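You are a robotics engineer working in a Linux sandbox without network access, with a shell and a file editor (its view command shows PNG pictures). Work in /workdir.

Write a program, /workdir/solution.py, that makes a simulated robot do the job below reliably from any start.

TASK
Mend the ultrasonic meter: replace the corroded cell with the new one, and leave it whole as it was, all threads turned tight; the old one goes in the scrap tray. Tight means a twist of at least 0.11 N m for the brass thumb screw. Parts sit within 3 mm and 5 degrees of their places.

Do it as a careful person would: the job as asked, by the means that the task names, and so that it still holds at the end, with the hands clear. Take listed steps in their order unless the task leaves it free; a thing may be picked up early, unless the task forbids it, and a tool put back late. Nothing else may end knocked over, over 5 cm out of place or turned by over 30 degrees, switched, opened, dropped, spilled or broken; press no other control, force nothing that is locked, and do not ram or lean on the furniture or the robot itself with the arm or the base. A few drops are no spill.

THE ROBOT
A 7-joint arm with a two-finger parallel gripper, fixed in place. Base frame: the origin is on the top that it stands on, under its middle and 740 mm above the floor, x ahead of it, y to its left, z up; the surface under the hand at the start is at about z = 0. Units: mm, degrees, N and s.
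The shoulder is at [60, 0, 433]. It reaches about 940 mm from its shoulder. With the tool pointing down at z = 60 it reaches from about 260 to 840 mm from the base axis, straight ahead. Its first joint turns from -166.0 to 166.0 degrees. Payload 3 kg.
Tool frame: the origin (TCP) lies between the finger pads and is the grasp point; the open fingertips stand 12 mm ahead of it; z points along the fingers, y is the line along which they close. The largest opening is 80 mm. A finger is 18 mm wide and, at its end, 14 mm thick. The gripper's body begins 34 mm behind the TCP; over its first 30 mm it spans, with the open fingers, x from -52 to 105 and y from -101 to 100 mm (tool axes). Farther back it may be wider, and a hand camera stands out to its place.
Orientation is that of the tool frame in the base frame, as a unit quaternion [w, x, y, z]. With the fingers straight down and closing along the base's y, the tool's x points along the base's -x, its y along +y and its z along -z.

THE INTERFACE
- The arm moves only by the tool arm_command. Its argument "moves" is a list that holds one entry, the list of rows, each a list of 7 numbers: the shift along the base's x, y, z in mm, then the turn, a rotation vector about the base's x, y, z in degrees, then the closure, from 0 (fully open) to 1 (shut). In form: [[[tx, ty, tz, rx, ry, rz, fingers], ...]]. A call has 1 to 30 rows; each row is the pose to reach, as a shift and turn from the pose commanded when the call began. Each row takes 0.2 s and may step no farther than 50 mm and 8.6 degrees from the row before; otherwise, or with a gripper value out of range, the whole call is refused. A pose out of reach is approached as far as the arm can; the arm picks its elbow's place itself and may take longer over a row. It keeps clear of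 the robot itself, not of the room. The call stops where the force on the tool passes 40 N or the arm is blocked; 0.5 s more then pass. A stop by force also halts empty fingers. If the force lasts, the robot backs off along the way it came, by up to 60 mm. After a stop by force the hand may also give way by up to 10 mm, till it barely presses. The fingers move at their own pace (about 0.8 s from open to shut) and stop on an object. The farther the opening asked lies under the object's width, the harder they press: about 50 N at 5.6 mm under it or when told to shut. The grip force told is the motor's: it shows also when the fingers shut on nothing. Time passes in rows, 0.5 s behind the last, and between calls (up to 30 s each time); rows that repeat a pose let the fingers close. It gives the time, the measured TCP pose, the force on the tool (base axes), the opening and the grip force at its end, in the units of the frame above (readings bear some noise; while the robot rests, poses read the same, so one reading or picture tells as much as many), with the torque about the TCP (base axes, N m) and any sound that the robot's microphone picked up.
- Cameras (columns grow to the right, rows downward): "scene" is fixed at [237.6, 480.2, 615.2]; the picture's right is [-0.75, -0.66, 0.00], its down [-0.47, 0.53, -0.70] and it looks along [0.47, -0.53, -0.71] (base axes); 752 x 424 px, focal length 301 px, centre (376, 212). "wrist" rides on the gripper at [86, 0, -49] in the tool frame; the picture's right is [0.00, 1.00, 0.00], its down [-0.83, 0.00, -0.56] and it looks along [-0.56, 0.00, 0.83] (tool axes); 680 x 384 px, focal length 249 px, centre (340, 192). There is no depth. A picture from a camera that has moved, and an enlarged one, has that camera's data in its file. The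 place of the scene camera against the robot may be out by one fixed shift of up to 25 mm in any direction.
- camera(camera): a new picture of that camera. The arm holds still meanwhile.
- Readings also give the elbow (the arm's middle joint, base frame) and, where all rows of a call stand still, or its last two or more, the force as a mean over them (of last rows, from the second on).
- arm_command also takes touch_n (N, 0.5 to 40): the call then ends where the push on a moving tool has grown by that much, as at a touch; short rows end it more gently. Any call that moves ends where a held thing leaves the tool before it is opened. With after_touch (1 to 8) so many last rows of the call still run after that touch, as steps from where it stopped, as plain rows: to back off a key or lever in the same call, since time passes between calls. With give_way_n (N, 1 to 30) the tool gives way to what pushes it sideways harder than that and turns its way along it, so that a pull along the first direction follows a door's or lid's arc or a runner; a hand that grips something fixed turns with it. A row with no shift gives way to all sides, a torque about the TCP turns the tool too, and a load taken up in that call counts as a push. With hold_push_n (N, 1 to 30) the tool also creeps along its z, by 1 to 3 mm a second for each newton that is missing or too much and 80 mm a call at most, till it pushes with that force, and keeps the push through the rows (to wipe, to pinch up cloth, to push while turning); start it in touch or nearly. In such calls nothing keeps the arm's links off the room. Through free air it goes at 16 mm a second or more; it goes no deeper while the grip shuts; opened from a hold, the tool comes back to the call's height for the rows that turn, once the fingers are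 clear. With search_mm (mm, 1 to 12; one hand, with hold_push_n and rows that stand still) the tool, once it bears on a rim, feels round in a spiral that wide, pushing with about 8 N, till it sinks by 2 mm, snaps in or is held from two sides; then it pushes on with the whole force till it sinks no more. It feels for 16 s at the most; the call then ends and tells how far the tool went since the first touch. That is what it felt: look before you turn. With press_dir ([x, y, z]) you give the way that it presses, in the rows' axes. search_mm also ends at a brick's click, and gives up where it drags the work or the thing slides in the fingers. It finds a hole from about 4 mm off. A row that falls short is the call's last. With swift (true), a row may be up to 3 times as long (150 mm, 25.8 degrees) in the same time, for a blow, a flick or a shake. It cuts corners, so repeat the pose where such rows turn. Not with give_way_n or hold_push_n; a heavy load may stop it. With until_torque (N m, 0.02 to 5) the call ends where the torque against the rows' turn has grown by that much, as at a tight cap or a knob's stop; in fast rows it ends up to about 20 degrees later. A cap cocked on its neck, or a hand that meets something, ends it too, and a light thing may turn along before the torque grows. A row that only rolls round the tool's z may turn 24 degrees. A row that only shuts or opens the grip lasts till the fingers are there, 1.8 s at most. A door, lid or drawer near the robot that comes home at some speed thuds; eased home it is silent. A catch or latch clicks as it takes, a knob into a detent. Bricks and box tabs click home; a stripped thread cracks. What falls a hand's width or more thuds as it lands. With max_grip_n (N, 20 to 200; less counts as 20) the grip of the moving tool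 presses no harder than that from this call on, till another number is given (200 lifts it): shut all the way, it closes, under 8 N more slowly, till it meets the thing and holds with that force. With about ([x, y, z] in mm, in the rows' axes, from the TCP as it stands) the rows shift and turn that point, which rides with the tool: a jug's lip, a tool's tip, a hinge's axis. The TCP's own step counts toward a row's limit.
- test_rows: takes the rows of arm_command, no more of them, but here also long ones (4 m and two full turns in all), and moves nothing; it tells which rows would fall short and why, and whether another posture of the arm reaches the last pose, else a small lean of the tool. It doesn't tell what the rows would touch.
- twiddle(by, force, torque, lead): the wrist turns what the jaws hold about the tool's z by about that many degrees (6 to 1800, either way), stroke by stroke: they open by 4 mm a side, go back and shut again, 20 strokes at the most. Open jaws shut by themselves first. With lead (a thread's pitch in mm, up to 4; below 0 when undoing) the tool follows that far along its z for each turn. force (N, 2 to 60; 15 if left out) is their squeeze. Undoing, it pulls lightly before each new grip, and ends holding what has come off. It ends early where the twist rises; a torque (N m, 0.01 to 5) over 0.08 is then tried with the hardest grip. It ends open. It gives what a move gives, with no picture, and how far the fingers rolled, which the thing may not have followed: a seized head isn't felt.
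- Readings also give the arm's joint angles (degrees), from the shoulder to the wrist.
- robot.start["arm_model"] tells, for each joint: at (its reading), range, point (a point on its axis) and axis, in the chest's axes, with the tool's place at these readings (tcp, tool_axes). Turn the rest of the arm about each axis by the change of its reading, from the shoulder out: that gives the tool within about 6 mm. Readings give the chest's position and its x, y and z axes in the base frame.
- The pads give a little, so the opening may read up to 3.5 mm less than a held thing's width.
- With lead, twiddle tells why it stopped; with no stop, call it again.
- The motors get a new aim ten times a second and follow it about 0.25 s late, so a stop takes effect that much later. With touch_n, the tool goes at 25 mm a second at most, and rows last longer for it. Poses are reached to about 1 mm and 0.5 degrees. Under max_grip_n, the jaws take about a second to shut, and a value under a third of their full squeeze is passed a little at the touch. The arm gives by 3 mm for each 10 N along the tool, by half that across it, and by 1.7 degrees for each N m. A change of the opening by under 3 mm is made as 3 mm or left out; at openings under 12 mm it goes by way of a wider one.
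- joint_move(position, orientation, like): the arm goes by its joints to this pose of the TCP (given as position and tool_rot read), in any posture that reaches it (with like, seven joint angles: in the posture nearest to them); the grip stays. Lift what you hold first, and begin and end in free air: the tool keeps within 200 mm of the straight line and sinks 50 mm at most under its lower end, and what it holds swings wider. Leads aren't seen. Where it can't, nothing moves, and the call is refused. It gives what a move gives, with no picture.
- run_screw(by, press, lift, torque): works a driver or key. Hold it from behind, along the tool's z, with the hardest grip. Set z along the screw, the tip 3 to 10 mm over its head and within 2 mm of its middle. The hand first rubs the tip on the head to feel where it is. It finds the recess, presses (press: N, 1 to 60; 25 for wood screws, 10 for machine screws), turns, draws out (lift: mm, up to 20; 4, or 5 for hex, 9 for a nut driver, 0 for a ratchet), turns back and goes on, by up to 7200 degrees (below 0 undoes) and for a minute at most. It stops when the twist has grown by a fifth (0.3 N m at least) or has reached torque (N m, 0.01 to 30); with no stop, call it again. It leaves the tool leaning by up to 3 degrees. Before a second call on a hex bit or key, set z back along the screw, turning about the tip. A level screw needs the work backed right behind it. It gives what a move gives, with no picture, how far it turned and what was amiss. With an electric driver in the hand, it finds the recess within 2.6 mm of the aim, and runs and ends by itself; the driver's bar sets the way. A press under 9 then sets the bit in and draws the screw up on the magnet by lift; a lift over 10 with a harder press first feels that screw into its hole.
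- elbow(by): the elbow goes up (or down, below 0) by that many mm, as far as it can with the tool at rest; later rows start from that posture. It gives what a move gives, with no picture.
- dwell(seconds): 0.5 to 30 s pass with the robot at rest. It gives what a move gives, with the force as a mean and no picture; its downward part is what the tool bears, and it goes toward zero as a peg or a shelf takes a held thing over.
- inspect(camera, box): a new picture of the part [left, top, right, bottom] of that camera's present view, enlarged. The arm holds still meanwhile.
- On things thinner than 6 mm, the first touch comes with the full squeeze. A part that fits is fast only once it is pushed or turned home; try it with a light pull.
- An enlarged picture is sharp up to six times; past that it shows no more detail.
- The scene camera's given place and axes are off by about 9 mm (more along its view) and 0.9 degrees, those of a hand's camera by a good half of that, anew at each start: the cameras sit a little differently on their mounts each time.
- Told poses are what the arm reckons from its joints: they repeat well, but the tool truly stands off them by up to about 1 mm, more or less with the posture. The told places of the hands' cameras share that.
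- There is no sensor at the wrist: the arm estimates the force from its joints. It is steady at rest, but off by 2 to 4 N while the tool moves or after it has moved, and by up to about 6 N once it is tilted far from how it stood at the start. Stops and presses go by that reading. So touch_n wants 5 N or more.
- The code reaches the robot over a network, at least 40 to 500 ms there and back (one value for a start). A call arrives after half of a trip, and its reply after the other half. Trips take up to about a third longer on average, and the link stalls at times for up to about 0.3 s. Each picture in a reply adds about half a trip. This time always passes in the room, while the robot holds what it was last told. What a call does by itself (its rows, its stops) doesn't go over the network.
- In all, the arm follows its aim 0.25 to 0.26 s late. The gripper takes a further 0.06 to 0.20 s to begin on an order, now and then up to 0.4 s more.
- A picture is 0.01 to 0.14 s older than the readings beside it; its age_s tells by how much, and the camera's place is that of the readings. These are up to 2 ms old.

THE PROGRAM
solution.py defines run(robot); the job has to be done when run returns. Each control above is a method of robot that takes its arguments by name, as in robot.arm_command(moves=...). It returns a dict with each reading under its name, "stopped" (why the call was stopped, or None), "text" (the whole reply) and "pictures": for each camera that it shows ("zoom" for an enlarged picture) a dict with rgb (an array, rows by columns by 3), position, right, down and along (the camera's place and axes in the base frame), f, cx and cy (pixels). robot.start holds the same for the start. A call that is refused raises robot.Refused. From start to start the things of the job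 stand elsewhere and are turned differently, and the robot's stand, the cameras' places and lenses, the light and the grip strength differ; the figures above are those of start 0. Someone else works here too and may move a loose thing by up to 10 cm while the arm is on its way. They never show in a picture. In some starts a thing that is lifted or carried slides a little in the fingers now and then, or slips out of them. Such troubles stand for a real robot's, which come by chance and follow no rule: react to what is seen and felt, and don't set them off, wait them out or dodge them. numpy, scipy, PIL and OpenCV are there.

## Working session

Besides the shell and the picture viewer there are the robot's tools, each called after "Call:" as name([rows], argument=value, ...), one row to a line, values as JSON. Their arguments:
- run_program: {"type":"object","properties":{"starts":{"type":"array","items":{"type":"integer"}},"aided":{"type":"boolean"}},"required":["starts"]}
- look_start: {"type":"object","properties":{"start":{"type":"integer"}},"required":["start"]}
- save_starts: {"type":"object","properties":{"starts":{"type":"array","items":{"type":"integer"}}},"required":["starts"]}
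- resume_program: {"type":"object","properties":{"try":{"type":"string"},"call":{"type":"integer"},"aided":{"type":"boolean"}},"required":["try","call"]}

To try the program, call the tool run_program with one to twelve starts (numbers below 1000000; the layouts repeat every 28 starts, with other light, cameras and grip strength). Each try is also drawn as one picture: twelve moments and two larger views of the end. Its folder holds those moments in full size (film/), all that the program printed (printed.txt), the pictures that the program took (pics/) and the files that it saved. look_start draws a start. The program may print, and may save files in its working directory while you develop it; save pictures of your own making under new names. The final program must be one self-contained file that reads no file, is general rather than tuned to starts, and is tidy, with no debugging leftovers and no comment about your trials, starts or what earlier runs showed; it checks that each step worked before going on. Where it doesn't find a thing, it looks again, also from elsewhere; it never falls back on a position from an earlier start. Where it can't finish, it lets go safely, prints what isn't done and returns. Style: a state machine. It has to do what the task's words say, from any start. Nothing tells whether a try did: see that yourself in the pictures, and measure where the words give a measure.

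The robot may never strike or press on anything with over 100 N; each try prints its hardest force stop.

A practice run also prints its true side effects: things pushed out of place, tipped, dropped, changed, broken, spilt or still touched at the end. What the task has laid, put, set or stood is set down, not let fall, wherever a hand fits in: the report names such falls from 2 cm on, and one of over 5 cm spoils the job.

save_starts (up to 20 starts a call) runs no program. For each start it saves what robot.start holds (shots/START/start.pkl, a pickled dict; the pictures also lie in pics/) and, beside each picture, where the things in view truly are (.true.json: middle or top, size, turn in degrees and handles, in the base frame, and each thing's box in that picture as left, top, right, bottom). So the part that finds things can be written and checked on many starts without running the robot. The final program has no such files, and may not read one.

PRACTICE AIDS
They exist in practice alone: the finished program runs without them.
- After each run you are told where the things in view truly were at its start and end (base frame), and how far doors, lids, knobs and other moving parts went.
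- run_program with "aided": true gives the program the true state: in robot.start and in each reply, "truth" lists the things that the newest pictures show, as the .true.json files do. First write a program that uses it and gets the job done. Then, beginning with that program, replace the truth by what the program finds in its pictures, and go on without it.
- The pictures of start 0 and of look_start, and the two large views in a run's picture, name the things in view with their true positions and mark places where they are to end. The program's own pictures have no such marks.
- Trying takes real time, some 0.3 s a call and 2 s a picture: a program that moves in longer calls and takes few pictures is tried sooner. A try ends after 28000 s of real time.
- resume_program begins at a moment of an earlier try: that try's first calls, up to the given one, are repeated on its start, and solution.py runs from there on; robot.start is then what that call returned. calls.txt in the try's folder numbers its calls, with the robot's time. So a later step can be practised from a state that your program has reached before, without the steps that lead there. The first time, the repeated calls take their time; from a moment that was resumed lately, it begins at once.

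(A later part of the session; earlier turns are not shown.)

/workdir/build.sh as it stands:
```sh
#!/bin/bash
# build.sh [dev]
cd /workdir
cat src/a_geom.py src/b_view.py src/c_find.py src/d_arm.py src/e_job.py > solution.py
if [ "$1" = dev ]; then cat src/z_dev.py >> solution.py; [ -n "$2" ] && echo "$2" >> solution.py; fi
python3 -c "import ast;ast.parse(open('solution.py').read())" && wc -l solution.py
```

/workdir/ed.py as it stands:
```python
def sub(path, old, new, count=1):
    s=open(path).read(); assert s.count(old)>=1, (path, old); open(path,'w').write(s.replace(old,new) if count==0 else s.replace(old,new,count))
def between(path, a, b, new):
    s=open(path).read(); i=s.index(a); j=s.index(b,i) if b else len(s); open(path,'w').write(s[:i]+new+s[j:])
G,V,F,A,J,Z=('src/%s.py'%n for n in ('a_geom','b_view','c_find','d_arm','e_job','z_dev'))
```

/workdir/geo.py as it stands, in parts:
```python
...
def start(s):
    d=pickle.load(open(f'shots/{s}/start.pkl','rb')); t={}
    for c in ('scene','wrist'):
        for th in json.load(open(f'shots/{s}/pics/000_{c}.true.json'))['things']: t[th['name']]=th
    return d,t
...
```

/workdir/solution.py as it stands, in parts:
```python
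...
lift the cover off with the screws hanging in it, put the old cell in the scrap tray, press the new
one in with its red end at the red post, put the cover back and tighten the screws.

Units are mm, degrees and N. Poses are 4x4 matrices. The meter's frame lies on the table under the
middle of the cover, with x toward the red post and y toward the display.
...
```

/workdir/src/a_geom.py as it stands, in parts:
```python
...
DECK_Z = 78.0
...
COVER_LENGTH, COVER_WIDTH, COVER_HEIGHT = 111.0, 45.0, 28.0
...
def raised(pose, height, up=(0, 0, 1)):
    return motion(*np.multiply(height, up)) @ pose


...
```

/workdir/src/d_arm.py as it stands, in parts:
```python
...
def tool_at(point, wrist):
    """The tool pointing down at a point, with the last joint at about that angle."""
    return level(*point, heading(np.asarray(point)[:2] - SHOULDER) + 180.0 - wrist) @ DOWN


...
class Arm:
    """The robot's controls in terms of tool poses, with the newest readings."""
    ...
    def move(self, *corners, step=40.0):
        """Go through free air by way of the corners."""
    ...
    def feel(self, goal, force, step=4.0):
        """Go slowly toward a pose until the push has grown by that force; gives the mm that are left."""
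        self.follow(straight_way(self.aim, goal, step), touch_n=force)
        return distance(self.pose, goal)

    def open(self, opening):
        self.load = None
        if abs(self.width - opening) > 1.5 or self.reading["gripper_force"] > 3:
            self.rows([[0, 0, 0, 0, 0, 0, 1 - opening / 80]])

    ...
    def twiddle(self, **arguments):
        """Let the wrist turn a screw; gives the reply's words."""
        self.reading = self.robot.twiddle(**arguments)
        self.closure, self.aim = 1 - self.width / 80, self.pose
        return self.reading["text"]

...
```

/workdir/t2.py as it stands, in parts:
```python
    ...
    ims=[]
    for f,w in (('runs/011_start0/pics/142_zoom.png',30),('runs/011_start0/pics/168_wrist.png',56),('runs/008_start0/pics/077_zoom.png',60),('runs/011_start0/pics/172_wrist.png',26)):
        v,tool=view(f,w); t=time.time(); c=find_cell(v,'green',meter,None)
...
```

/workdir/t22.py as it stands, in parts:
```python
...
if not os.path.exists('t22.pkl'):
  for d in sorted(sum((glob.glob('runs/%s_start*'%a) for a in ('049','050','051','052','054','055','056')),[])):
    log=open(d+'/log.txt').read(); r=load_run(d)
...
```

```bash
cd /workdir && python3 - <<'E'
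from ed import *
sub(G,'''put the cover back and tighten the screws.
''','''put the cover back and tighten the screws.
After a mishap the hand backs off, looks again and takes the job up where it stands.
''')
E
./build.sh && head -12 solution.py && tail -28 solution.py && cp solution.py bak/final_1245.py && md5sum solution.py && ls -d runs/*_start1[0-9][0-9][0-9] shots/1[0-9][0-9][0-9] 2>/dev/null | wc -l
```

```text
1692 solution.py
"""Change the cell of the ultrasonic meter.

A state machine: find the meter, calibrate the hand camera on its display, undo the thumb screws,
lift the cover off with the screws hanging in it, put the old cell in the scrap tray, press the new
one in with its red end at the red post, put the cover back and tighten the screws.
After a mishap the hand backs off, looks again and takes the job up where it stands.

Units are mm, degrees and N. Poses are 4x4 matrices. The meter's frame lies on the table under the
middle of the cover, with x toward the red post and y toward the display.
"""
import itertools
from collections import Counter

# Each state, and how often it may be entered before the job is given up.
STATES = {"locate_meter": 5, "survey": 3, "choose_step": 90, "undo_screw": 10, "fetch_cover": 16, "park_cover": 8,
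          "pull_old_cell": 3, "bin_old_cell": 10, "check_tray": 5, "fetch_cell": 24, "lay_cell_down": 8,
          "insert_cell": 12, "check_cell": 6, "seat_cover": 8, "start_screw": 8, "tighten_screw": 6, "withdraw": 3,
          "back_off": 24, "right_cover": 4, "unwind_arm": 6}


def run(robot):
    job, state, visits = Job(robot), "locate_meter", Counter()
    setbacks = (Blocked, robot.Refused, ValueError, cv2.error)  # the last two come from fits that break down
    try:
        while state != "done":
            visits[state] += 1
            if visits[state] > STATES[state]:
                raise Unfinished(f"the step {state} failed again and again")
            try:
                state = getattr(job, state)()
            except Dropped as dropped:
                name, pose = dropped.args
                job.things[name], state = pose, "back_off"
            except Stuck:
                state = "unwind_arm"
            except setbacks:
                state = "back_off"
    except Unfinished as reason:
        job.give_up(setbacks + (Dropped, Unfinished))
        print(f"Stopped: {reason}. Not done: {'; '.join(job.left_to_do()) or 'the hand is not back'}.")
4c75273ed4c7435b6eaec91134a4f61a  solution.py
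0
```

Call:
run_program(starts=[1000,1001,1002,1003,1004,1005,1006,1007,1008,1009,1010,1011])

```text
start 1000: the program ran to its end; ended at 588 s after 246 calls; force stops 0; side effects: none; picture: runs/058_start1000/film.png
truly, at the start (base frame, mm): white battery cover middle [540.0, 242.0, 92.0], turned 180.0 degrees; new cell middle [408.0, 41.0, 9.0], turned -4.0 degrees; brass thumb screw middle [584.0, 242.0, 97.0], turned -180.0 degrees; brass thumb screw middle [496.0, 242.0, 97.0], turned -180.0 degrees; scrap tray top [770.0, 120.0, 4.0], turned 0.0 degrees; leaflet middle [514.0, -116.0, 133.0], turned 177.0 degrees; scrap tray middle [770.0, 120.0, 15.0], turned 180.0 degrees
truly, at the end (base frame, mm): white battery cover middle [540.0, 242.0, 92.0], turned -180.0 degrees; brass thumb screw middle [584.0, 242.0, 97.0], turned -29.0 degrees; brass thumb screw middle [496.0, 242.0, 97.0], turned -31.0 degrees; corroded cell middle [768.0, 121.0, 13.0], turned 180.0 degrees; scrap tray top [770.0, 120.0, 4.0], turned 0.0 degrees; scrap tray middle [770.0, 120.0, 15.0], turned 180.0 degrees; leaflet middle [514.0, -116.0, 133.0], turned 177.0 degrees

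start 1001: the program ran to its end; ended at 543 s after 230 calls; force stops 0; side effects: none; picture: runs/058_start1001/film.png
truly, at the start (base frame, mm): white battery cover middle [540.0, 242.0, 92.0], turned 180.0 degrees; new cell middle [437.0, 338.0, 9.0], turned 164.0 degrees; brass thumb screw middle [584.0, 242.0, 97.0], turned -180.0 degrees; brass thumb screw middle [496.0, 242.0, 97.0], turned -180.0 degrees; scrap tray top [770.0, 120.0, 4.0], turned 0.0 degrees; leaflet middle [635.0, -67.0, 133.0], turned -176.0 degrees; scrap tray middle [770.0, 120.0, 15.0], turned 180.0 degrees
truly, at the end (base frame, mm): white battery cover middle [540.0, 242.0, 92.0], turned 180.0 degrees; brass thumb screw middle [584.0, 242.0, 97.0], turned -28.0 degrees; brass thumb screw middle [496.0, 242.0, 97.0], turned -33.0 degrees; corroded cell middle [770.0, 120.0, 13.0], turned 136.0 degrees; scrap tray top [770.0, 120.0, 4.0], turned 0.0 degrees; leaflet middle [635.0, -67.0, 133.0], turned -176.0 degrees; scrap tray middle [770.0, 120.0, 15.0], turned -180.0 degrees

start 1002: the program ran to its end; ended at 521 s after 231 calls; force stops 0; side effects: none; picture: runs/058_start1002/film.png
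truly, at the start (base frame, mm): white battery cover middle [342.0, -540.0, 92.0], turned 90.0 degrees; new cell middle [347.0, -392.0, 13.0], turned -92.0 degrees; brass thumb screw middle [342.0, -584.0, 97.0], turned 90.0 degrees; brass thumb screw middle [342.0, -496.0, 97.0], turned 90.0 degrees; scrap tray top [220.0, -770.0, 4.0], turned -90.0 degrees; leaflet middle [18.0, -486.0, 133.0], turned 90.0 degrees
truly, at the end (base frame, mm): white battery cover middle [342.0, -540.0, 92.0], turned 90.0 degrees; brass thumb screw middle [342.0, -584.0, 97.0], turned -119.0 degrees; brass thumb screw middle [342.0, -496.0, 97.0], turned -113.0 degrees; corroded cell middle [231.0, -767.0, 13.0], turned 90.0 degrees; scrap tray top [220.0, -770.0, 4.0], turned -90.0 degrees; leaflet middle [18.0, -486.0, 133.0], turned 90.0 degrees; scrap tray middle [220.0, -770.0, 15.0], turned 90.0 degrees

start 1003: the program ran to its end; ended at 623 s after 228 calls; force stops 0; side effects: none; picture: runs/058_start1003/film.png
truly, at the start (base frame, mm): white battery cover middle [490.0, 342.0, 92.0], turned 180.0 degrees; new cell middle [290.0, 459.0, 9.0], turned -85.0 degrees; brass thumb screw middle [534.0, 342.0, 97.0], turned -180.0 degrees; brass thumb screw middle [446.0, 342.0, 97.0], turned -180.0 degrees; scrap tray top [556.0, 439.0, 4.0], turned -10.0 degrees; leaflet middle [393.0, 101.0, 133.0], turned -169.0 degrees
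truly, at the end (base frame, mm): white battery cover middle [489.0, 342.0, 92.0], turned -180.0 degrees; brass thumb screw middle [534.0, 342.0, 97.0], turned -22.0 degrees; brass thumb screw middle [446.0, 342.0, 97.0], turned -25.0 degrees; corroded cell middle [551.0, 438.0, 13.0], turned -70.0 degrees; scrap tray top [556.0, 439.0, 4.0], turned -10.0 degrees; scrap tray middle [556.0, 439.0, 15.0], turned 170.0 degrees; leaflet middle [393.0, 101.0, 133.0], turned -169.0 degrees

start 1004: the program ran to its end; ended at 590 s after 246 calls; force stops 0; side effects: none; picture: runs/058_start1004/film.png
truly, at the start (base frame, mm): white battery cover middle [246.0, 518.0, 92.0], turned -135.0 degrees; new cell middle [317.0, 670.0, 9.0], turned 46.0 degrees; brass thumb screw middle [277.0, 549.0, 97.0], turned -135.0 degrees; brass thumb screw middle [215.0, 486.0, 97.0], turned -135.0 degrees; scrap tray top [495.0, 594.0, 4.0], turned 45.0 degrees; leaflet middle [375.0, 227.0, 133.0], turned -138.0 degrees
truly, at the end (base frame, mm): white battery cover middle [246.0, 518.0, 92.0], turned -135.0 degrees; brass thumb screw middle [277.0, 549.0, 97.0], turned 20.0 degrees; brass thumb screw middle [215.0, 486.0, 97.0], turned 16.0 degrees; corroded cell middle [491.0, 595.0, 13.0], turned -134.0 degrees; scrap tray top [495.0, 594.0, 4.0], turned 45.0 degrees; leaflet middle [375.0, 227.0, 133.0], turned -138.0 degrees; scrap tray middle [495.0, 594.0, 15.0], turned -135.0 degrees

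start 1005: the program ran to its end; ended at 532 s after 230 calls; force stops 0; side effects: none; picture: runs/058_start1005/film.png
truly, at the start (base frame, mm): white battery cover middle [540.0, 242.0, 92.0], turned 180.0 degrees; new cell middle [400.0, 177.0, 9.0], turned 46.0 degrees; brass thumb screw middle [584.0, 242.0, 97.0], turned -180.0 degrees; brass thumb screw middle [496.0, 242.0, 97.0], turned -180.0 degrees; scrap tray top [770.0, 120.0, 4.0], turned 0.0 degrees; leaflet middle [460.0, -15.0, 133.0], turned 178.0 degrees; scrap tray middle [770.0, 120.0, 15.0], turned 180.0 degrees
truly, at the end (base frame, mm): white battery cover middle [540.0, 242.0, 92.0], turned -180.0 degrees; brass thumb screw middle [584.0, 242.0, 97.0], turned -29.0 degrees; brass thumb screw middle [496.0, 242.0, 97.0], turned -28.0 degrees; corroded cell middle [769.0, 120.0, 13.0], turned 179.0 degrees; scrap tray top [770.0, 120.0, 4.0], turned 0.0 degrees; leaflet middle [460.0, -15.0, 133.0], turned 178.0 degrees; scrap tray middle [770.0, 120.0, 15.0], turned 180.0 degrees

start 1006: the program ran to its end; ended at 579 s after 242 calls; force stops 0; side effects: none; picture: runs/058_start1006/film.png
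truly, at the start (base frame, mm): white battery cover middle [588.0, -175.0, 92.0], turned 135.0 degrees; new cell middle [419.0, 32.0, 11.0], turned -103.0 degrees; brass thumb screw middle [619.0, -206.0, 97.0], turned 135.0 degrees; brass thumb screw middle [557.0, -144.0, 97.0], turned 135.0 degrees; scrap tray top [665.0, -424.0, 4.0], turned -45.0 degrees
truly, at the end (base frame, mm): white battery cover middle [589.0, -176.0, 92.0], turned 135.0 degrees; brass thumb screw middle [619.0, -206.0, 97.0], turned -74.0 degrees; brass thumb screw middle [557.0, -144.0, 97.0], turned -75.0 degrees; corroded cell middle [664.0, -422.0, 13.0], turned 135.0 degrees; scrap tray top [665.0, -424.0, 4.0], turned -45.0 degrees; leaflet middle [310.0, -308.0, 133.0], turned 138.0 degrees; scrap tray middle [665.0, -424.0, 15.0], turned 135.0 degrees

start 1007: the program ran to its end; ended at 563 s after 230 calls; force stops 0; side effects: none; picture: runs/058_start1007/film.png
truly, at the start (base frame, mm): white battery cover middle [540.0, 242.0, 92.0], turned 180.0 degrees; new cell middle [386.0, 216.0, 12.0], turned 95.0 degrees; brass thumb screw middle [584.0, 242.0, 97.0], turned -180.0 degrees; brass thumb screw middle [496.0, 242.0, 97.0], turned -180.0 degrees; scrap tray top [770.0, 120.0, 4.0], turned 0.0 degrees
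truly, at the end (base frame, mm): white battery cover middle [540.0, 242.0, 92.0], turned 180.0 degrees; brass thumb screw middle [584.0, 242.0, 97.0], turned -32.0 degrees; brass thumb screw middle [496.0, 242.0, 97.0], turned -31.0 degrees; corroded cell middle [768.0, 118.0, 13.0], turned 151.0 degrees; scrap tray top [770.0, 120.0, 4.0], turned 0.0 degrees; leaflet middle [590.0, -79.0, 133.0], turned -174.0 degrees; scrap tray middle [770.0, 120.0, 15.0], turned -180.0 degrees

start 1008: the program ran to its end; ended at 558 s after 229 calls; force stops 0; side effects: none; picture: runs/058_start1008/film.png
truly, at the start (base frame, mm): white battery cover middle [540.0, 192.0, 92.0], turned 180.0 degrees; new cell middle [378.0, 320.0, 9.0], turned -49.0 degrees; brass thumb screw middle [584.0, 192.0, 97.0], turned -180.0 degrees; brass thumb screw middle [496.0, 192.0, 97.0], turned -180.0 degrees; scrap tray top [770.0, 70.0, 4.0], turned 0.0 degrees
truly, at the end (base frame, mm): white battery cover middle [540.0, 192.0, 92.0], turned 180.0 degrees; brass thumb screw middle [584.0, 192.0, 97.0], turned -23.0 degrees; brass thumb screw middle [496.0, 192.0, 97.0], turned -29.0 degrees; corroded cell middle [768.0, 70.0, 13.0], turned -179.0 degrees; scrap tray top [770.0, 70.0, 4.0], turned 0.0 degrees; scrap tray middle [770.0, 70.0, 15.0], turned -180.0 degrees; leaflet middle [461.0, -140.0, 133.0], turned 178.0 degrees

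start 1009: the program ran to its end; ended at 547 s after 229 calls; force stops 0; side effects: none; picture: runs/058_start1009/film.png
truly, at the start (base frame, mm): white battery cover middle [540.0, 292.0, 92.0], turned 180.0 degrees; new cell middle [358.0, 452.0, 9.0], turned 149.0 degrees; brass thumb screw middle [584.0, 292.0, 97.0], turned -180.0 degrees; brass thumb screw middle [496.0, 292.0, 97.0], turned -180.0 degrees; scrap tray top [770.0, 170.0, 4.0], turned 0.0 degrees; leaflet middle [514.0, -52.0, 133.0], turned -176.0 degrees
truly, at the end (base frame, mm): white battery cover middle [540.0, 291.0, 92.0], turned 180.0 degrees; brass thumb screw middle [584.0, 292.0, 97.0], turned -28.0 degrees; brass thumb screw middle [496.0, 292.0, 97.0], turned -64.0 degrees; corroded cell middle [767.0, 180.0, 13.0], turned 180.0 degrees; scrap tray top [770.0, 170.0, 4.0], turned 0.0 degrees; scrap tray middle [770.0, 170.0, 15.0], turned -180.0 degrees; leaflet middle [514.0, -52.0, 133.0], turned -176.0 degrees

start 1010: the program ran to its end; ended at 610 s after 229 calls; force stops 0; side effects: none; picture: runs/058_start1010/film.png
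truly, at the start (base frame, mm): white battery cover middle [540.0, 292.0, 92.0], turned 180.0 degrees; new cell middle [341.0, 415.0, 9.0], turned -106.0 degrees; brass thumb screw middle [584.0, 292.0, 97.0], turned -180.0 degrees; brass thumb screw middle [496.0, 292.0, 97.0], turned -180.0 degrees; scrap tray top [770.0, 170.0, 4.0], turned 0.0 degrees; leaflet middle [508.0, -28.0, 133.0], turned -172.0 degrees; scrap tray middle [770.0, 170.0, 15.0], turned 180.0 degrees
truly, at the end (base frame, mm): white battery cover middle [540.0, 292.0, 92.0], turned 180.0 degrees; brass thumb screw middle [584.0, 292.0, 97.0], turned -28.0 degrees; brass thumb screw middle [496.0, 292.0, 97.0], turned -31.0 degrees; corroded cell middle [769.0, 167.0, 13.0], turned -180.0 degrees; scrap tray top [770.0, 170.0, 4.0], turned 0.0 degrees; leaflet middle [508.0, -28.0, 133.0], turned -172.0 degrees; scrap tray middle [770.0, 170.0, 15.0], turned 180.0 degrees

start 1011: the program ran to its end; ended at 562 s after 230 calls; force stops 0; side effects: none; picture: runs/058_start1011/film.png
truly, at the start (base frame, mm): white battery cover middle [490.0, 192.0, 92.0], turned 180.0 degrees; new cell middle [326.0, 258.0, 9.0], turned 14.0 degrees; brass thumb screw middle [534.0, 192.0, 97.0], turned -180.0 degrees; brass thumb screw middle [446.0, 192.0, 97.0], turned -180.0 degrees; scrap tray top [720.0, 70.0, 4.0], turned 0.0 degrees
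truly, at the end (base frame, mm): white battery cover middle [490.0, 192.0, 92.0], turned -180.0 degrees; brass thumb screw middle [534.0, 192.0, 97.0], turned -26.0 degrees; brass thumb screw middle [446.0, 192.0, 97.0], turned -26.0 degrees; corroded cell middle [722.0, 70.0, 13.0], turned -180.0 degrees; scrap tray top [720.0, 70.0, 4.0], turned 0.0 degrees; leaflet middle [439.0, -116.0, 133.0], turned -175.0 degrees; scrap tray middle [720.0, 70.0, 15.0], turned -180.0 degrees
```

```bash
cd /workdir && for s in 1000 1001 1002 1003 1004 1005 1006 1007 1008 1009 1010 1011; do echo -n "$s: "; awk '{t=$2; if($4=="twiddle") printf "#%s %.1fs  ", $1, t-p; p=t}' runs/058_start$s/calls.txt; echo; done; tail -62 runs/058_start1009/calls.txt | awk '{printf "%s:%s:%s ", $1,$2,substr($4,1,3)}'; echo; ls runs/058_start1009 runs/058_start1009/film; cat runs/058_start1009/printed.txt
```

```text
1000: #215 16.5s  #238 48.7s  #241 12.2s  
1001: #203 22.6s  #225 14.3s  
1002: #203 14.5s  #226 21.1s  
1003: #201 32.4s  #223 15.4s  
1004: #218 25.5s  #241 14.6s  
1005: #202 15.0s  #225 22.3s  
1006: #214 27.2s  #237 25.8s  
1007: #202 16.8s  #225 14.4s  
1008: #201 14.4s  #224 16.9s  
1009: #202 25.2s  #224 23.4s  
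1010: #201 23.3s  #224 39.8s  
1011: #202 14.6s  #225 14.3s  
168:342.9:arm 169:344.0:arm 170:345.0:arm 171:346.1:arm 172:347.4:arm 173:348.9:arm 174:351.1:arm 175:352.8:arm 176:358.2:arm 177:359.7:arm 178:365.3:arm 179:366.6:arm 180:368.1:arm 181:369.1:arm 182:370.2:arm 183:371.2:arm 184:372.5:arm 185:373.6:arm 186:375.8:arm 187:377.3:arm 188:382.7:arm 189:384.0:arm 190:389.6:arm 191:391.1:arm 192:396.5:arm 193:397.9:arm 194:403.4:arm 195:404.8:arm 196:410.3:arm 197:411.7:arm 198:417.2:arm 199:418.6:arm 200:424.1:arm 201:426.7:arm 202:451.9:twi 203:452.9:arm 204:455.2:arm 205:456.2:arm 206:457.3:arm 207:462.4:arm 208:464.8:arm 209:466.2:arm 210:471.7:arm 211:473.1:arm 212:478.6:arm 213:480.4:arm 214:485.9:arm 215:487.3:arm 216:492.9:arm 217:494.4:arm 218:500.0:arm 219:501.5:arm 220:506.9:arm 221:508.4:arm 222:513.8:arm 223:516.4:arm 224:539.8:twi 225:540.8:arm 226:543.0:arm 227:544.1:arm 228:545.1:arm 229:547.0:arm 
runs/058_start1009:
calls.txt
film
film.png
pics
printed.txt
solution.py

runs/058_start1009/film:
00_0s.png
01_27s.png
02_56s.png
03_82s.png
04_109s.png
05_141s.png
06_174s.png
07_221s.png
08_277s.png
09_345s.png
10_452s.png
11_547s.png
```

View /workdir/runs/058_start1009/film.png

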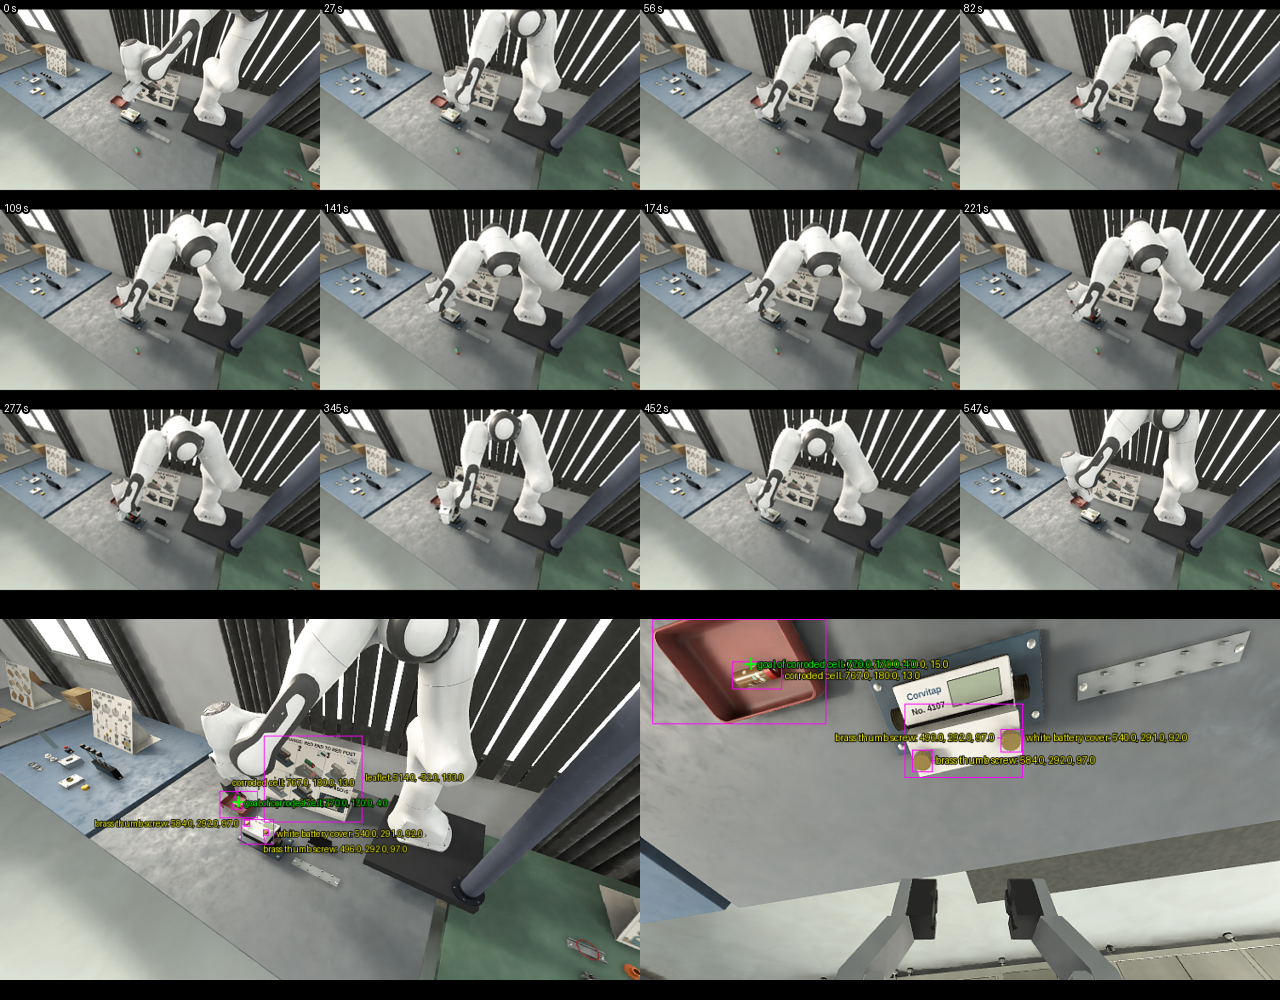

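```bash
cd /workdir && cp solution.py final.py && cat src/a_geom.py src/b_view.py src/c_find.py src/d_arm.py > solution.py && cat >> solution.py <<'E'

def run(robot):
    def screws():
        d=robot.camera(camera='wrist'); return d,[t for t in d['truth'] if 'screw' in t['name']]
    d,ts=screws()
    robot.start['pictures']=d['pictures']
    arm=Arm(robot); arm.closure=1-arm.width/80
    print([(t['centre'],t['yaw']) for t in ts])
    for t in ts:
        x,y,_=t['centre']; goal=tool_at((x,y,DECK_Z+COVER_HEIGHT+14.3),-100)
        arm.open(30); arm.move(raised(goal,40)); arm.feel(goal,9)
        for tq in (0.11,0.13,0.15):
            w=arm.twiddle(by=360,force=15,torque=tq,lead=0.7)
            print('  ',tq,w.split('chest axes')[1].split('\n',1)[1:],[(s['centre'],s['yaw']) for s in screws()[1]])
        arm.open(30); arm.move(raised(goal,60))
E
```

```text
(no output)
```

Call:
resume_program(try="runs/058_start1009", call=229, aided=true)

```text
start 1009: the program ran to its end; ended at 636 s after 22 calls; force stops 0; side effects: none; picture: runs/059_start1009/film.png
truly, at the start (base frame, mm): white battery cover middle [540.0, 292.0, 92.0], turned 180.0 degrees; new cell middle [358.0, 452.0, 9.0], turned 149.0 degrees; brass thumb screw middle [584.0, 292.0, 97.0], turned -180.0 degrees; brass thumb screw middle [496.0, 292.0, 97.0], turned -180.0 degrees; scrap tray top [770.0, 170.0, 4.0], turned 0.0 degrees; leaflet middle [514.0, -52.0, 133.0], turned -176.0 degrees
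truly, at the end (base frame, mm): white battery cover middle [540.0, 291.0, 92.0], turned 180.0 degrees; brass thumb screw middle [584.0, 292.0, 97.0], turned -28.0 degrees; brass thumb screw middle [496.0, 292.0, 97.0], turned -64.0 degrees; scrap tray middle [770.0, 170.0, 15.0], turned -180.0 degrees; leaflet middle [514.0, -52.0, 133.0], turned -176.0 degrees
[([584.0, 292.0, 97.0], -28.0), ([496.0, 292.0, 97.0], -64.0)]
   0.11 ['fingers rolled: 2.0\nstrokes: 2\nstopped: the twist at the wrist rose to the torque asked for'] [([584.0, 292.0, 97.0], -28.0), ([496.0, 292.0, 97.0], -64.0)]
   0.13 ['fingers rolled: 2.0\nstrokes: 2\nstopped: the twist at the wrist rose to the torque asked for'] [([584.0, 292.0, 97.0], -28.0), ([496.0, 292.0, 97.0], -64.0)]
   0.15 ['fingers rolled: 2.0\nstrokes: 2\nstopped: the twist at the wrist rose to the torque asked for'] [([584.0, 292.0, 97.0], -28.0), ([496.0, 292.0, 97.0], -64.0)]
   0.11 ['fingers rolled: 2.0\nstrokes: 2\nstopped: the twist at the wrist rose to the torque asked for'] [([584.0, 292.0, 97.0], -28.0), ([496.0, 292.0, 97.0], -64.0)]
   0.13 ['fingers rolled: 2.0\nstrokes: 2\nstopped: the twist at the wrist rose to the torque asked for'] [([584.0, 292.0, 97.0], -28.0), ([496.0, 292.0, 97.0], -64.0)]
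   0.15 ['fingers rolled: 22.0\nstrokes: 2\nstopped: the twist at the wrist rose to the torque asked for'] [([584.0, 292.0, 97.0], -28.0), ([496.0, 292.0, 97.0], -64.0)]
```

```bash
cd /workdir && md5sum solution.py final.py bak/final_1245.py && cp solution.py x_probe_full.py && ./build.sh && md5sum solution.py runs/058_start1009/solution.py; for s in runs/058_start*; do echo -n "$(basename $s) printed:$(wc -c < $s/printed.txt) pics:$(ls $s/pics/*.png | wc -l); "; done
```

```text
e40c166f127502f3ecb868ba90e0b383  solution.py
4c75273ed4c7435b6eaec91134a4f61a  final.py
4c75273ed4c7435b6eaec91134a4f61a  bak/final_1245.py
1692 solution.py
4c75273ed4c7435b6eaec91134a4f61a  solution.py
4c75273ed4c7435b6eaec91134a4f61a  runs/058_start1009/solution.py
058_start1000 printed:0 pics:33; 058_start1001 printed:0 pics:31; 058_start1002 printed:0 pics:31; 058_start1003 printed:0 pics:31; 058_start1004 printed:0 pics:35; 058_start1005 printed:0 pics:31; 058_start1006 printed:0 pics:33; 058_start1007 printed:0 pics:31; 058_start1008 printed:0 pics:31; 058_start1009 printed:0 pics:31; 058_start1010 printed:0 pics:31; 058_start1011 printed:0 pics:31; 
```

```bash
cd /workdir && cat > t23.py <<'E'
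import sys,glob,cv2,numpy as np
# t23.py RUN.. : the close picture of the holder taken before the cover goes back on
ims=[]
for d in sorted(sum((glob.glob('runs/%s_start*'%a) for a in sys.argv[1:]),[])):
    fs=sorted(glob.glob(d+'/pics/*.png'))
    last=max(i for i,f in enumerate(fs) if f.endswith('wrist.png'))
    im=cv2.resize(cv2.imread(fs[last-1]),(380,215),interpolation=cv2.INTER_AREA)
    cv2.putText(im,d.split('start')[1]+' '+fs[last-1].split('/')[-1],(4,16),0,.5,(0,255,255),2); ims.append(im)
while len(ims)%4: ims.append(np.zeros_like(ims[0]))
cv2.imwrite('pics/holder.png',np.vstack([np.hstack(ims[i:i+4]) for i in range(0,len(ims),4)]))
E
python3 t23.py 058
```

```text
(no output)
```

View /workdir/pics/holder.png

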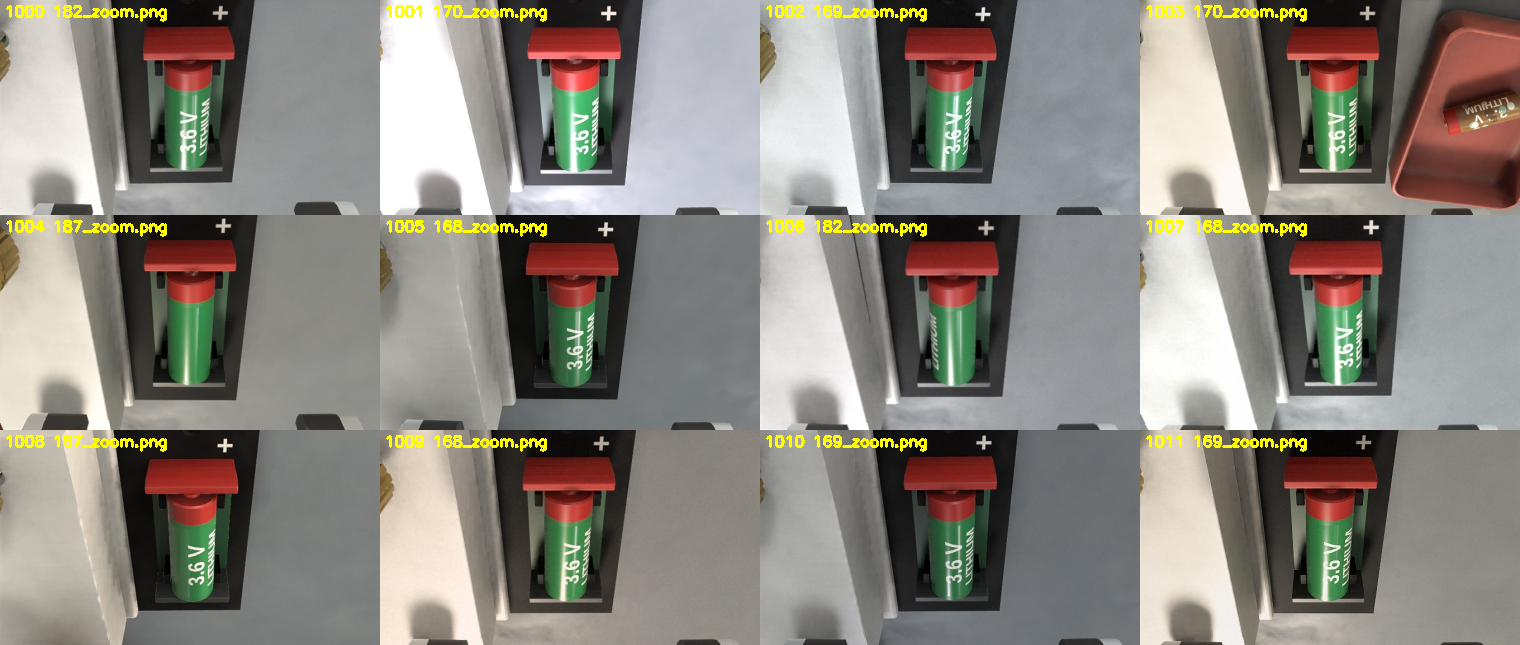

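Call:
run_program(starts=[1012,1013,1014,1015,1016,1017,1018,1019])

```text
start 1012: the program ran to its end; ended at 562 s after 228 calls; force stops 0; side effects: none; picture: runs/060_start1012/film.png
truly, at the start (base frame, mm): white battery cover middle [458.0, 235.0, 92.0], turned -135.0 degrees; new cell middle [250.0, 278.0, 9.0], turned 114.0 degrees; brass thumb screw middle [489.0, 266.0, 97.0], turned -135.0 degrees; brass thumb screw middle [427.0, 204.0, 97.0], turned -135.0 degrees; scrap tray top [707.0, 311.0, 4.0], turned 45.0 degrees
truly, at the end (base frame, mm): white battery cover middle [458.0, 234.0, 92.0], turned -135.0 degrees; brass thumb screw middle [489.0, 266.0, 97.0], turned 16.0 degrees; brass thumb screw middle [427.0, 204.0, 97.0], turned 19.0 degrees; corroded cell middle [703.0, 314.0, 13.0], turned -135.0 degrees; scrap tray top [707.0, 311.0, 4.0], turned 45.0 degrees; scrap tray middle [707.0, 311.0, 15.0], turned -135.0 degrees; leaflet middle [703.0, 11.0, 133.0], turned -139.0 degrees

start 1013: the program ran to its end; ended at 564 s after 227 calls; force stops 0; side effects: none; picture: runs/060_start1013/film.png
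truly, at the start (base frame, mm): white battery cover middle [440.0, 292.0, 92.0], turned 180.0 degrees; new cell middle [250.0, 325.0, 11.0], turned -118.0 degrees; brass thumb screw middle [484.0, 292.0, 97.0], turned -180.0 degrees; brass thumb screw middle [396.0, 292.0, 97.0], turned -180.0 degrees; scrap tray top [670.0, 170.0, 4.0], turned 0.0 degrees; leaflet middle [507.0, -43.0, 133.0], turned -177.0 degrees; scrap tray middle [670.0, 170.0, 15.0], turned 180.0 degrees
truly, at the end (base frame, mm): white battery cover middle [440.0, 292.0, 92.0], turned -180.0 degrees; brass thumb screw middle [484.0, 292.0, 97.0], turned -27.0 degrees; brass thumb screw middle [396.0, 292.0, 97.0], turned -34.0 degrees; corroded cell middle [672.0, 170.0, 13.0], turned 180.0 degrees; scrap tray top [670.0, 170.0, 4.0], turned 0.0 degrees; scrap tray middle [670.0, 170.0, 15.0], turned 180.0 degrees; leaflet middle [507.0, -43.0, 133.0], turned -177.0 degrees

start 1014: the program ran to its end; ended at 543 s after 233 calls; force stops 0; side effects: none; picture: runs/060_start1014/film.png
truly, at the start (base frame, mm): white battery cover middle [105.0, 588.0, 92.0], turned -135.0 degrees; new cell middle [4.0, 472.0, 13.0], turned 16.0 degrees; brass thumb screw middle [137.0, 619.0, 97.0], turned -135.0 degrees; brass thumb screw middle [74.0, 557.0, 97.0], turned -135.0 degrees; scrap tray top [354.0, 664.0, 4.0], turned 45.0 degrees; leaflet middle [409.0, 417.0, 133.0], turned -131.0 degrees
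truly, at the end (base frame, mm): white battery cover middle [106.0, 588.0, 92.0], turned -135.0 degrees; brass thumb screw middle [137.0, 619.0, 97.0], turned 20.0 degrees; brass thumb screw middle [74.0, 557.0, 97.0], turned 16.0 degrees; corroded cell middle [350.0, 668.0, 13.0], turned -135.0 degrees; scrap tray top [354.0, 664.0, 4.0], turned 45.0 degrees; scrap tray middle [354.0, 664.0, 15.0], turned -135.0 degrees; leaflet middle [409.0, 417.0, 133.0], turned -131.0 degrees

start 1015: the program ran to its end; ended at 781 s after 329 calls; force stops 0; side effects: none; picture: runs/060_start1015/film.png
truly, at the start (base frame, mm): white battery cover middle [105.0, 588.0, 92.0], turned -135.0 degrees; new cell middle [111.0, 457.0, 9.0], turned -146.0 degrees; brass thumb screw middle [136.0, 620.0, 97.0], turned -135.0 degrees; brass thumb screw middle [74.0, 557.0, 97.0], turned -135.0 degrees; scrap tray top [354.0, 665.0, 4.0], turned 45.0 degrees
truly, at the end (base frame, mm): white battery cover middle [104.0, 589.0, 92.0], turned -135.0 degrees; brass thumb screw middle [136.0, 620.0, 97.0], turned 16.0 degrees; brass thumb screw middle [74.0, 557.0, 97.0], turned 17.0 degrees; corroded cell middle [355.0, 663.0, 13.0], turned 133.0 degrees; scrap tray top [354.0, 665.0, 4.0], turned 45.0 degrees; leaflet middle [231.0, 378.0, 133.0], turned -131.0 degrees; scrap tray middle [354.0, 665.0, 15.0], turned -135.0 degrees

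start 1016: the program ran to its end; ended at 546 s after 229 calls; force stops 0; side effects: none; picture: runs/060_start1016/film.png
truly, at the start (base frame, mm): white battery cover middle [518.0, -105.0, 92.0], turned 135.0 degrees; new cell middle [369.0, -46.0, 9.0], turned -173.0 degrees; brass thumb screw middle [549.0, -136.0, 97.0], turned 135.0 degrees; brass thumb screw middle [486.0, -74.0, 97.0], turned 135.0 degrees; scrap tray top [594.0, -354.0, 4.0], turned -45.0 degrees; leaflet middle [330.0, -374.0, 133.0], turned 127.0 degrees; scrap tray middle [594.0, -354.0, 15.0], turned 135.0 degrees
truly, at the end (base frame, mm): white battery cover middle [517.0, -104.0, 92.0], turned 135.0 degrees; brass thumb screw middle [549.0, -136.0, 97.0], turned -57.0 degrees; brass thumb screw middle [486.0, -74.0, 97.0], turned -69.0 degrees; corroded cell middle [595.0, -356.0, 13.0], turned 135.0 degrees; scrap tray top [594.0, -354.0, 4.0], turned -45.0 degrees; leaflet middle [330.0, -374.0, 133.0], turned 127.0 degrees; scrap tray middle [594.0, -354.0, 15.0], turned 135.0 degrees

start 1017: the program ran to its end; ended at 586 s after 270 calls; force stops 0; side effects: none; picture: runs/060_start1017/film.png
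truly, at the start (base frame, mm): white battery cover middle [490.0, 292.0, 92.0], turned 180.0 degrees; new cell middle [310.0, 410.0, 9.0], turned -10.0 degrees; brass thumb screw middle [534.0, 292.0, 97.0], turned -180.0 degrees; brass thumb screw middle [446.0, 292.0, 97.0], turned -180.0 degrees; scrap tray top [720.0, 170.0, 4.0], turned 0.0 degrees; leaflet middle [448.0, -46.0, 133.0], turned -177.0 degrees; scrap tray middle [720.0, 170.0, 15.0], turned 180.0 degrees
truly, at the end (base frame, mm): white battery cover middle [490.0, 292.0, 92.0], turned -180.0 degrees; brass thumb screw middle [534.0, 292.0, 97.0], turned -28.0 degrees; brass thumb screw middle [446.0, 292.0, 97.0], turned -31.0 degrees; corroded cell middle [721.0, 164.0, 13.0], turned -180.0 degrees; scrap tray top [720.0, 170.0, 4.0], turned 0.0 degrees; scrap tray middle [720.0, 170.0, 15.0], turned 180.0 degrees; leaflet middle [448.0, -46.0, 133.0], turned -177.0 degrees

start 1018: the program ran to its end; ended at 551 s after 229 calls; force stops 0; side effects: none; picture: runs/060_start1018/film.png
truly, at the start (base frame, mm): white battery cover middle [490.0, 342.0, 92.0], turned 180.0 degrees; new cell middle [331.0, 400.0, 9.0], turned -146.0 degrees; brass thumb screw middle [534.0, 342.0, 97.0], turned -180.0 degrees; brass thumb screw middle [446.0, 342.0, 97.0], turned -180.0 degrees; scrap tray top [720.0, 220.0, 4.0], turned 0.0 degrees; leaflet middle [616.0, 12.0, 133.0], turned 177.0 degrees
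truly, at the end (base frame, mm): white battery cover middle [490.0, 343.0, 92.0], turned -180.0 degrees; brass thumb screw middle [534.0, 342.0, 97.0], turned -26.0 degrees; brass thumb screw middle [446.0, 342.0, 97.0], turned -32.0 degrees; corroded cell middle [721.0, 221.0, 13.0], turned -180.0 degrees; scrap tray top [720.0, 220.0, 4.0], turned 0.0 degrees; scrap tray middle [720.0, 220.0, 15.0], turned -180.0 degrees; leaflet middle [616.0, 12.0, 133.0], turned 177.0 degrees

start 1019: the program ran to its end; ended at 530 s after 228 calls; force stops 0; side effects: none; picture: runs/060_start1019/film.png
truly, at the start (base frame, mm): white battery cover middle [158.0, 490.0, 92.0], turned -90.0 degrees; new cell middle [184.0, 333.0, 12.0], turned -27.0 degrees; brass thumb screw middle [158.0, 534.0, 97.0], turned -90.0 degrees; brass thumb screw middle [158.0, 446.0, 97.0], turned -90.0 degrees; scrap tray top [280.0, 720.0, 4.0], turned 90.0 degrees; leaflet middle [476.0, 431.0, 133.0], turned -81.0 degrees
truly, at the end (base frame, mm): white battery cover middle [158.0, 490.0, 92.0], turned -90.0 degrees; brass thumb screw middle [158.0, 534.0, 97.0], turned 67.0 degrees; brass thumb screw middle [158.0, 446.0, 97.0], turned 63.0 degrees; corroded cell middle [281.0, 719.0, 13.0], turned -90.0 degrees; scrap tray top [280.0, 720.0, 4.0], turned 90.0 degrees; leaflet middle [476.0, 431.0, 133.0], turned -81.0 degrees; scrap tray middle [280.0, 720.0, 15.0], turned -90.0 degrees
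```

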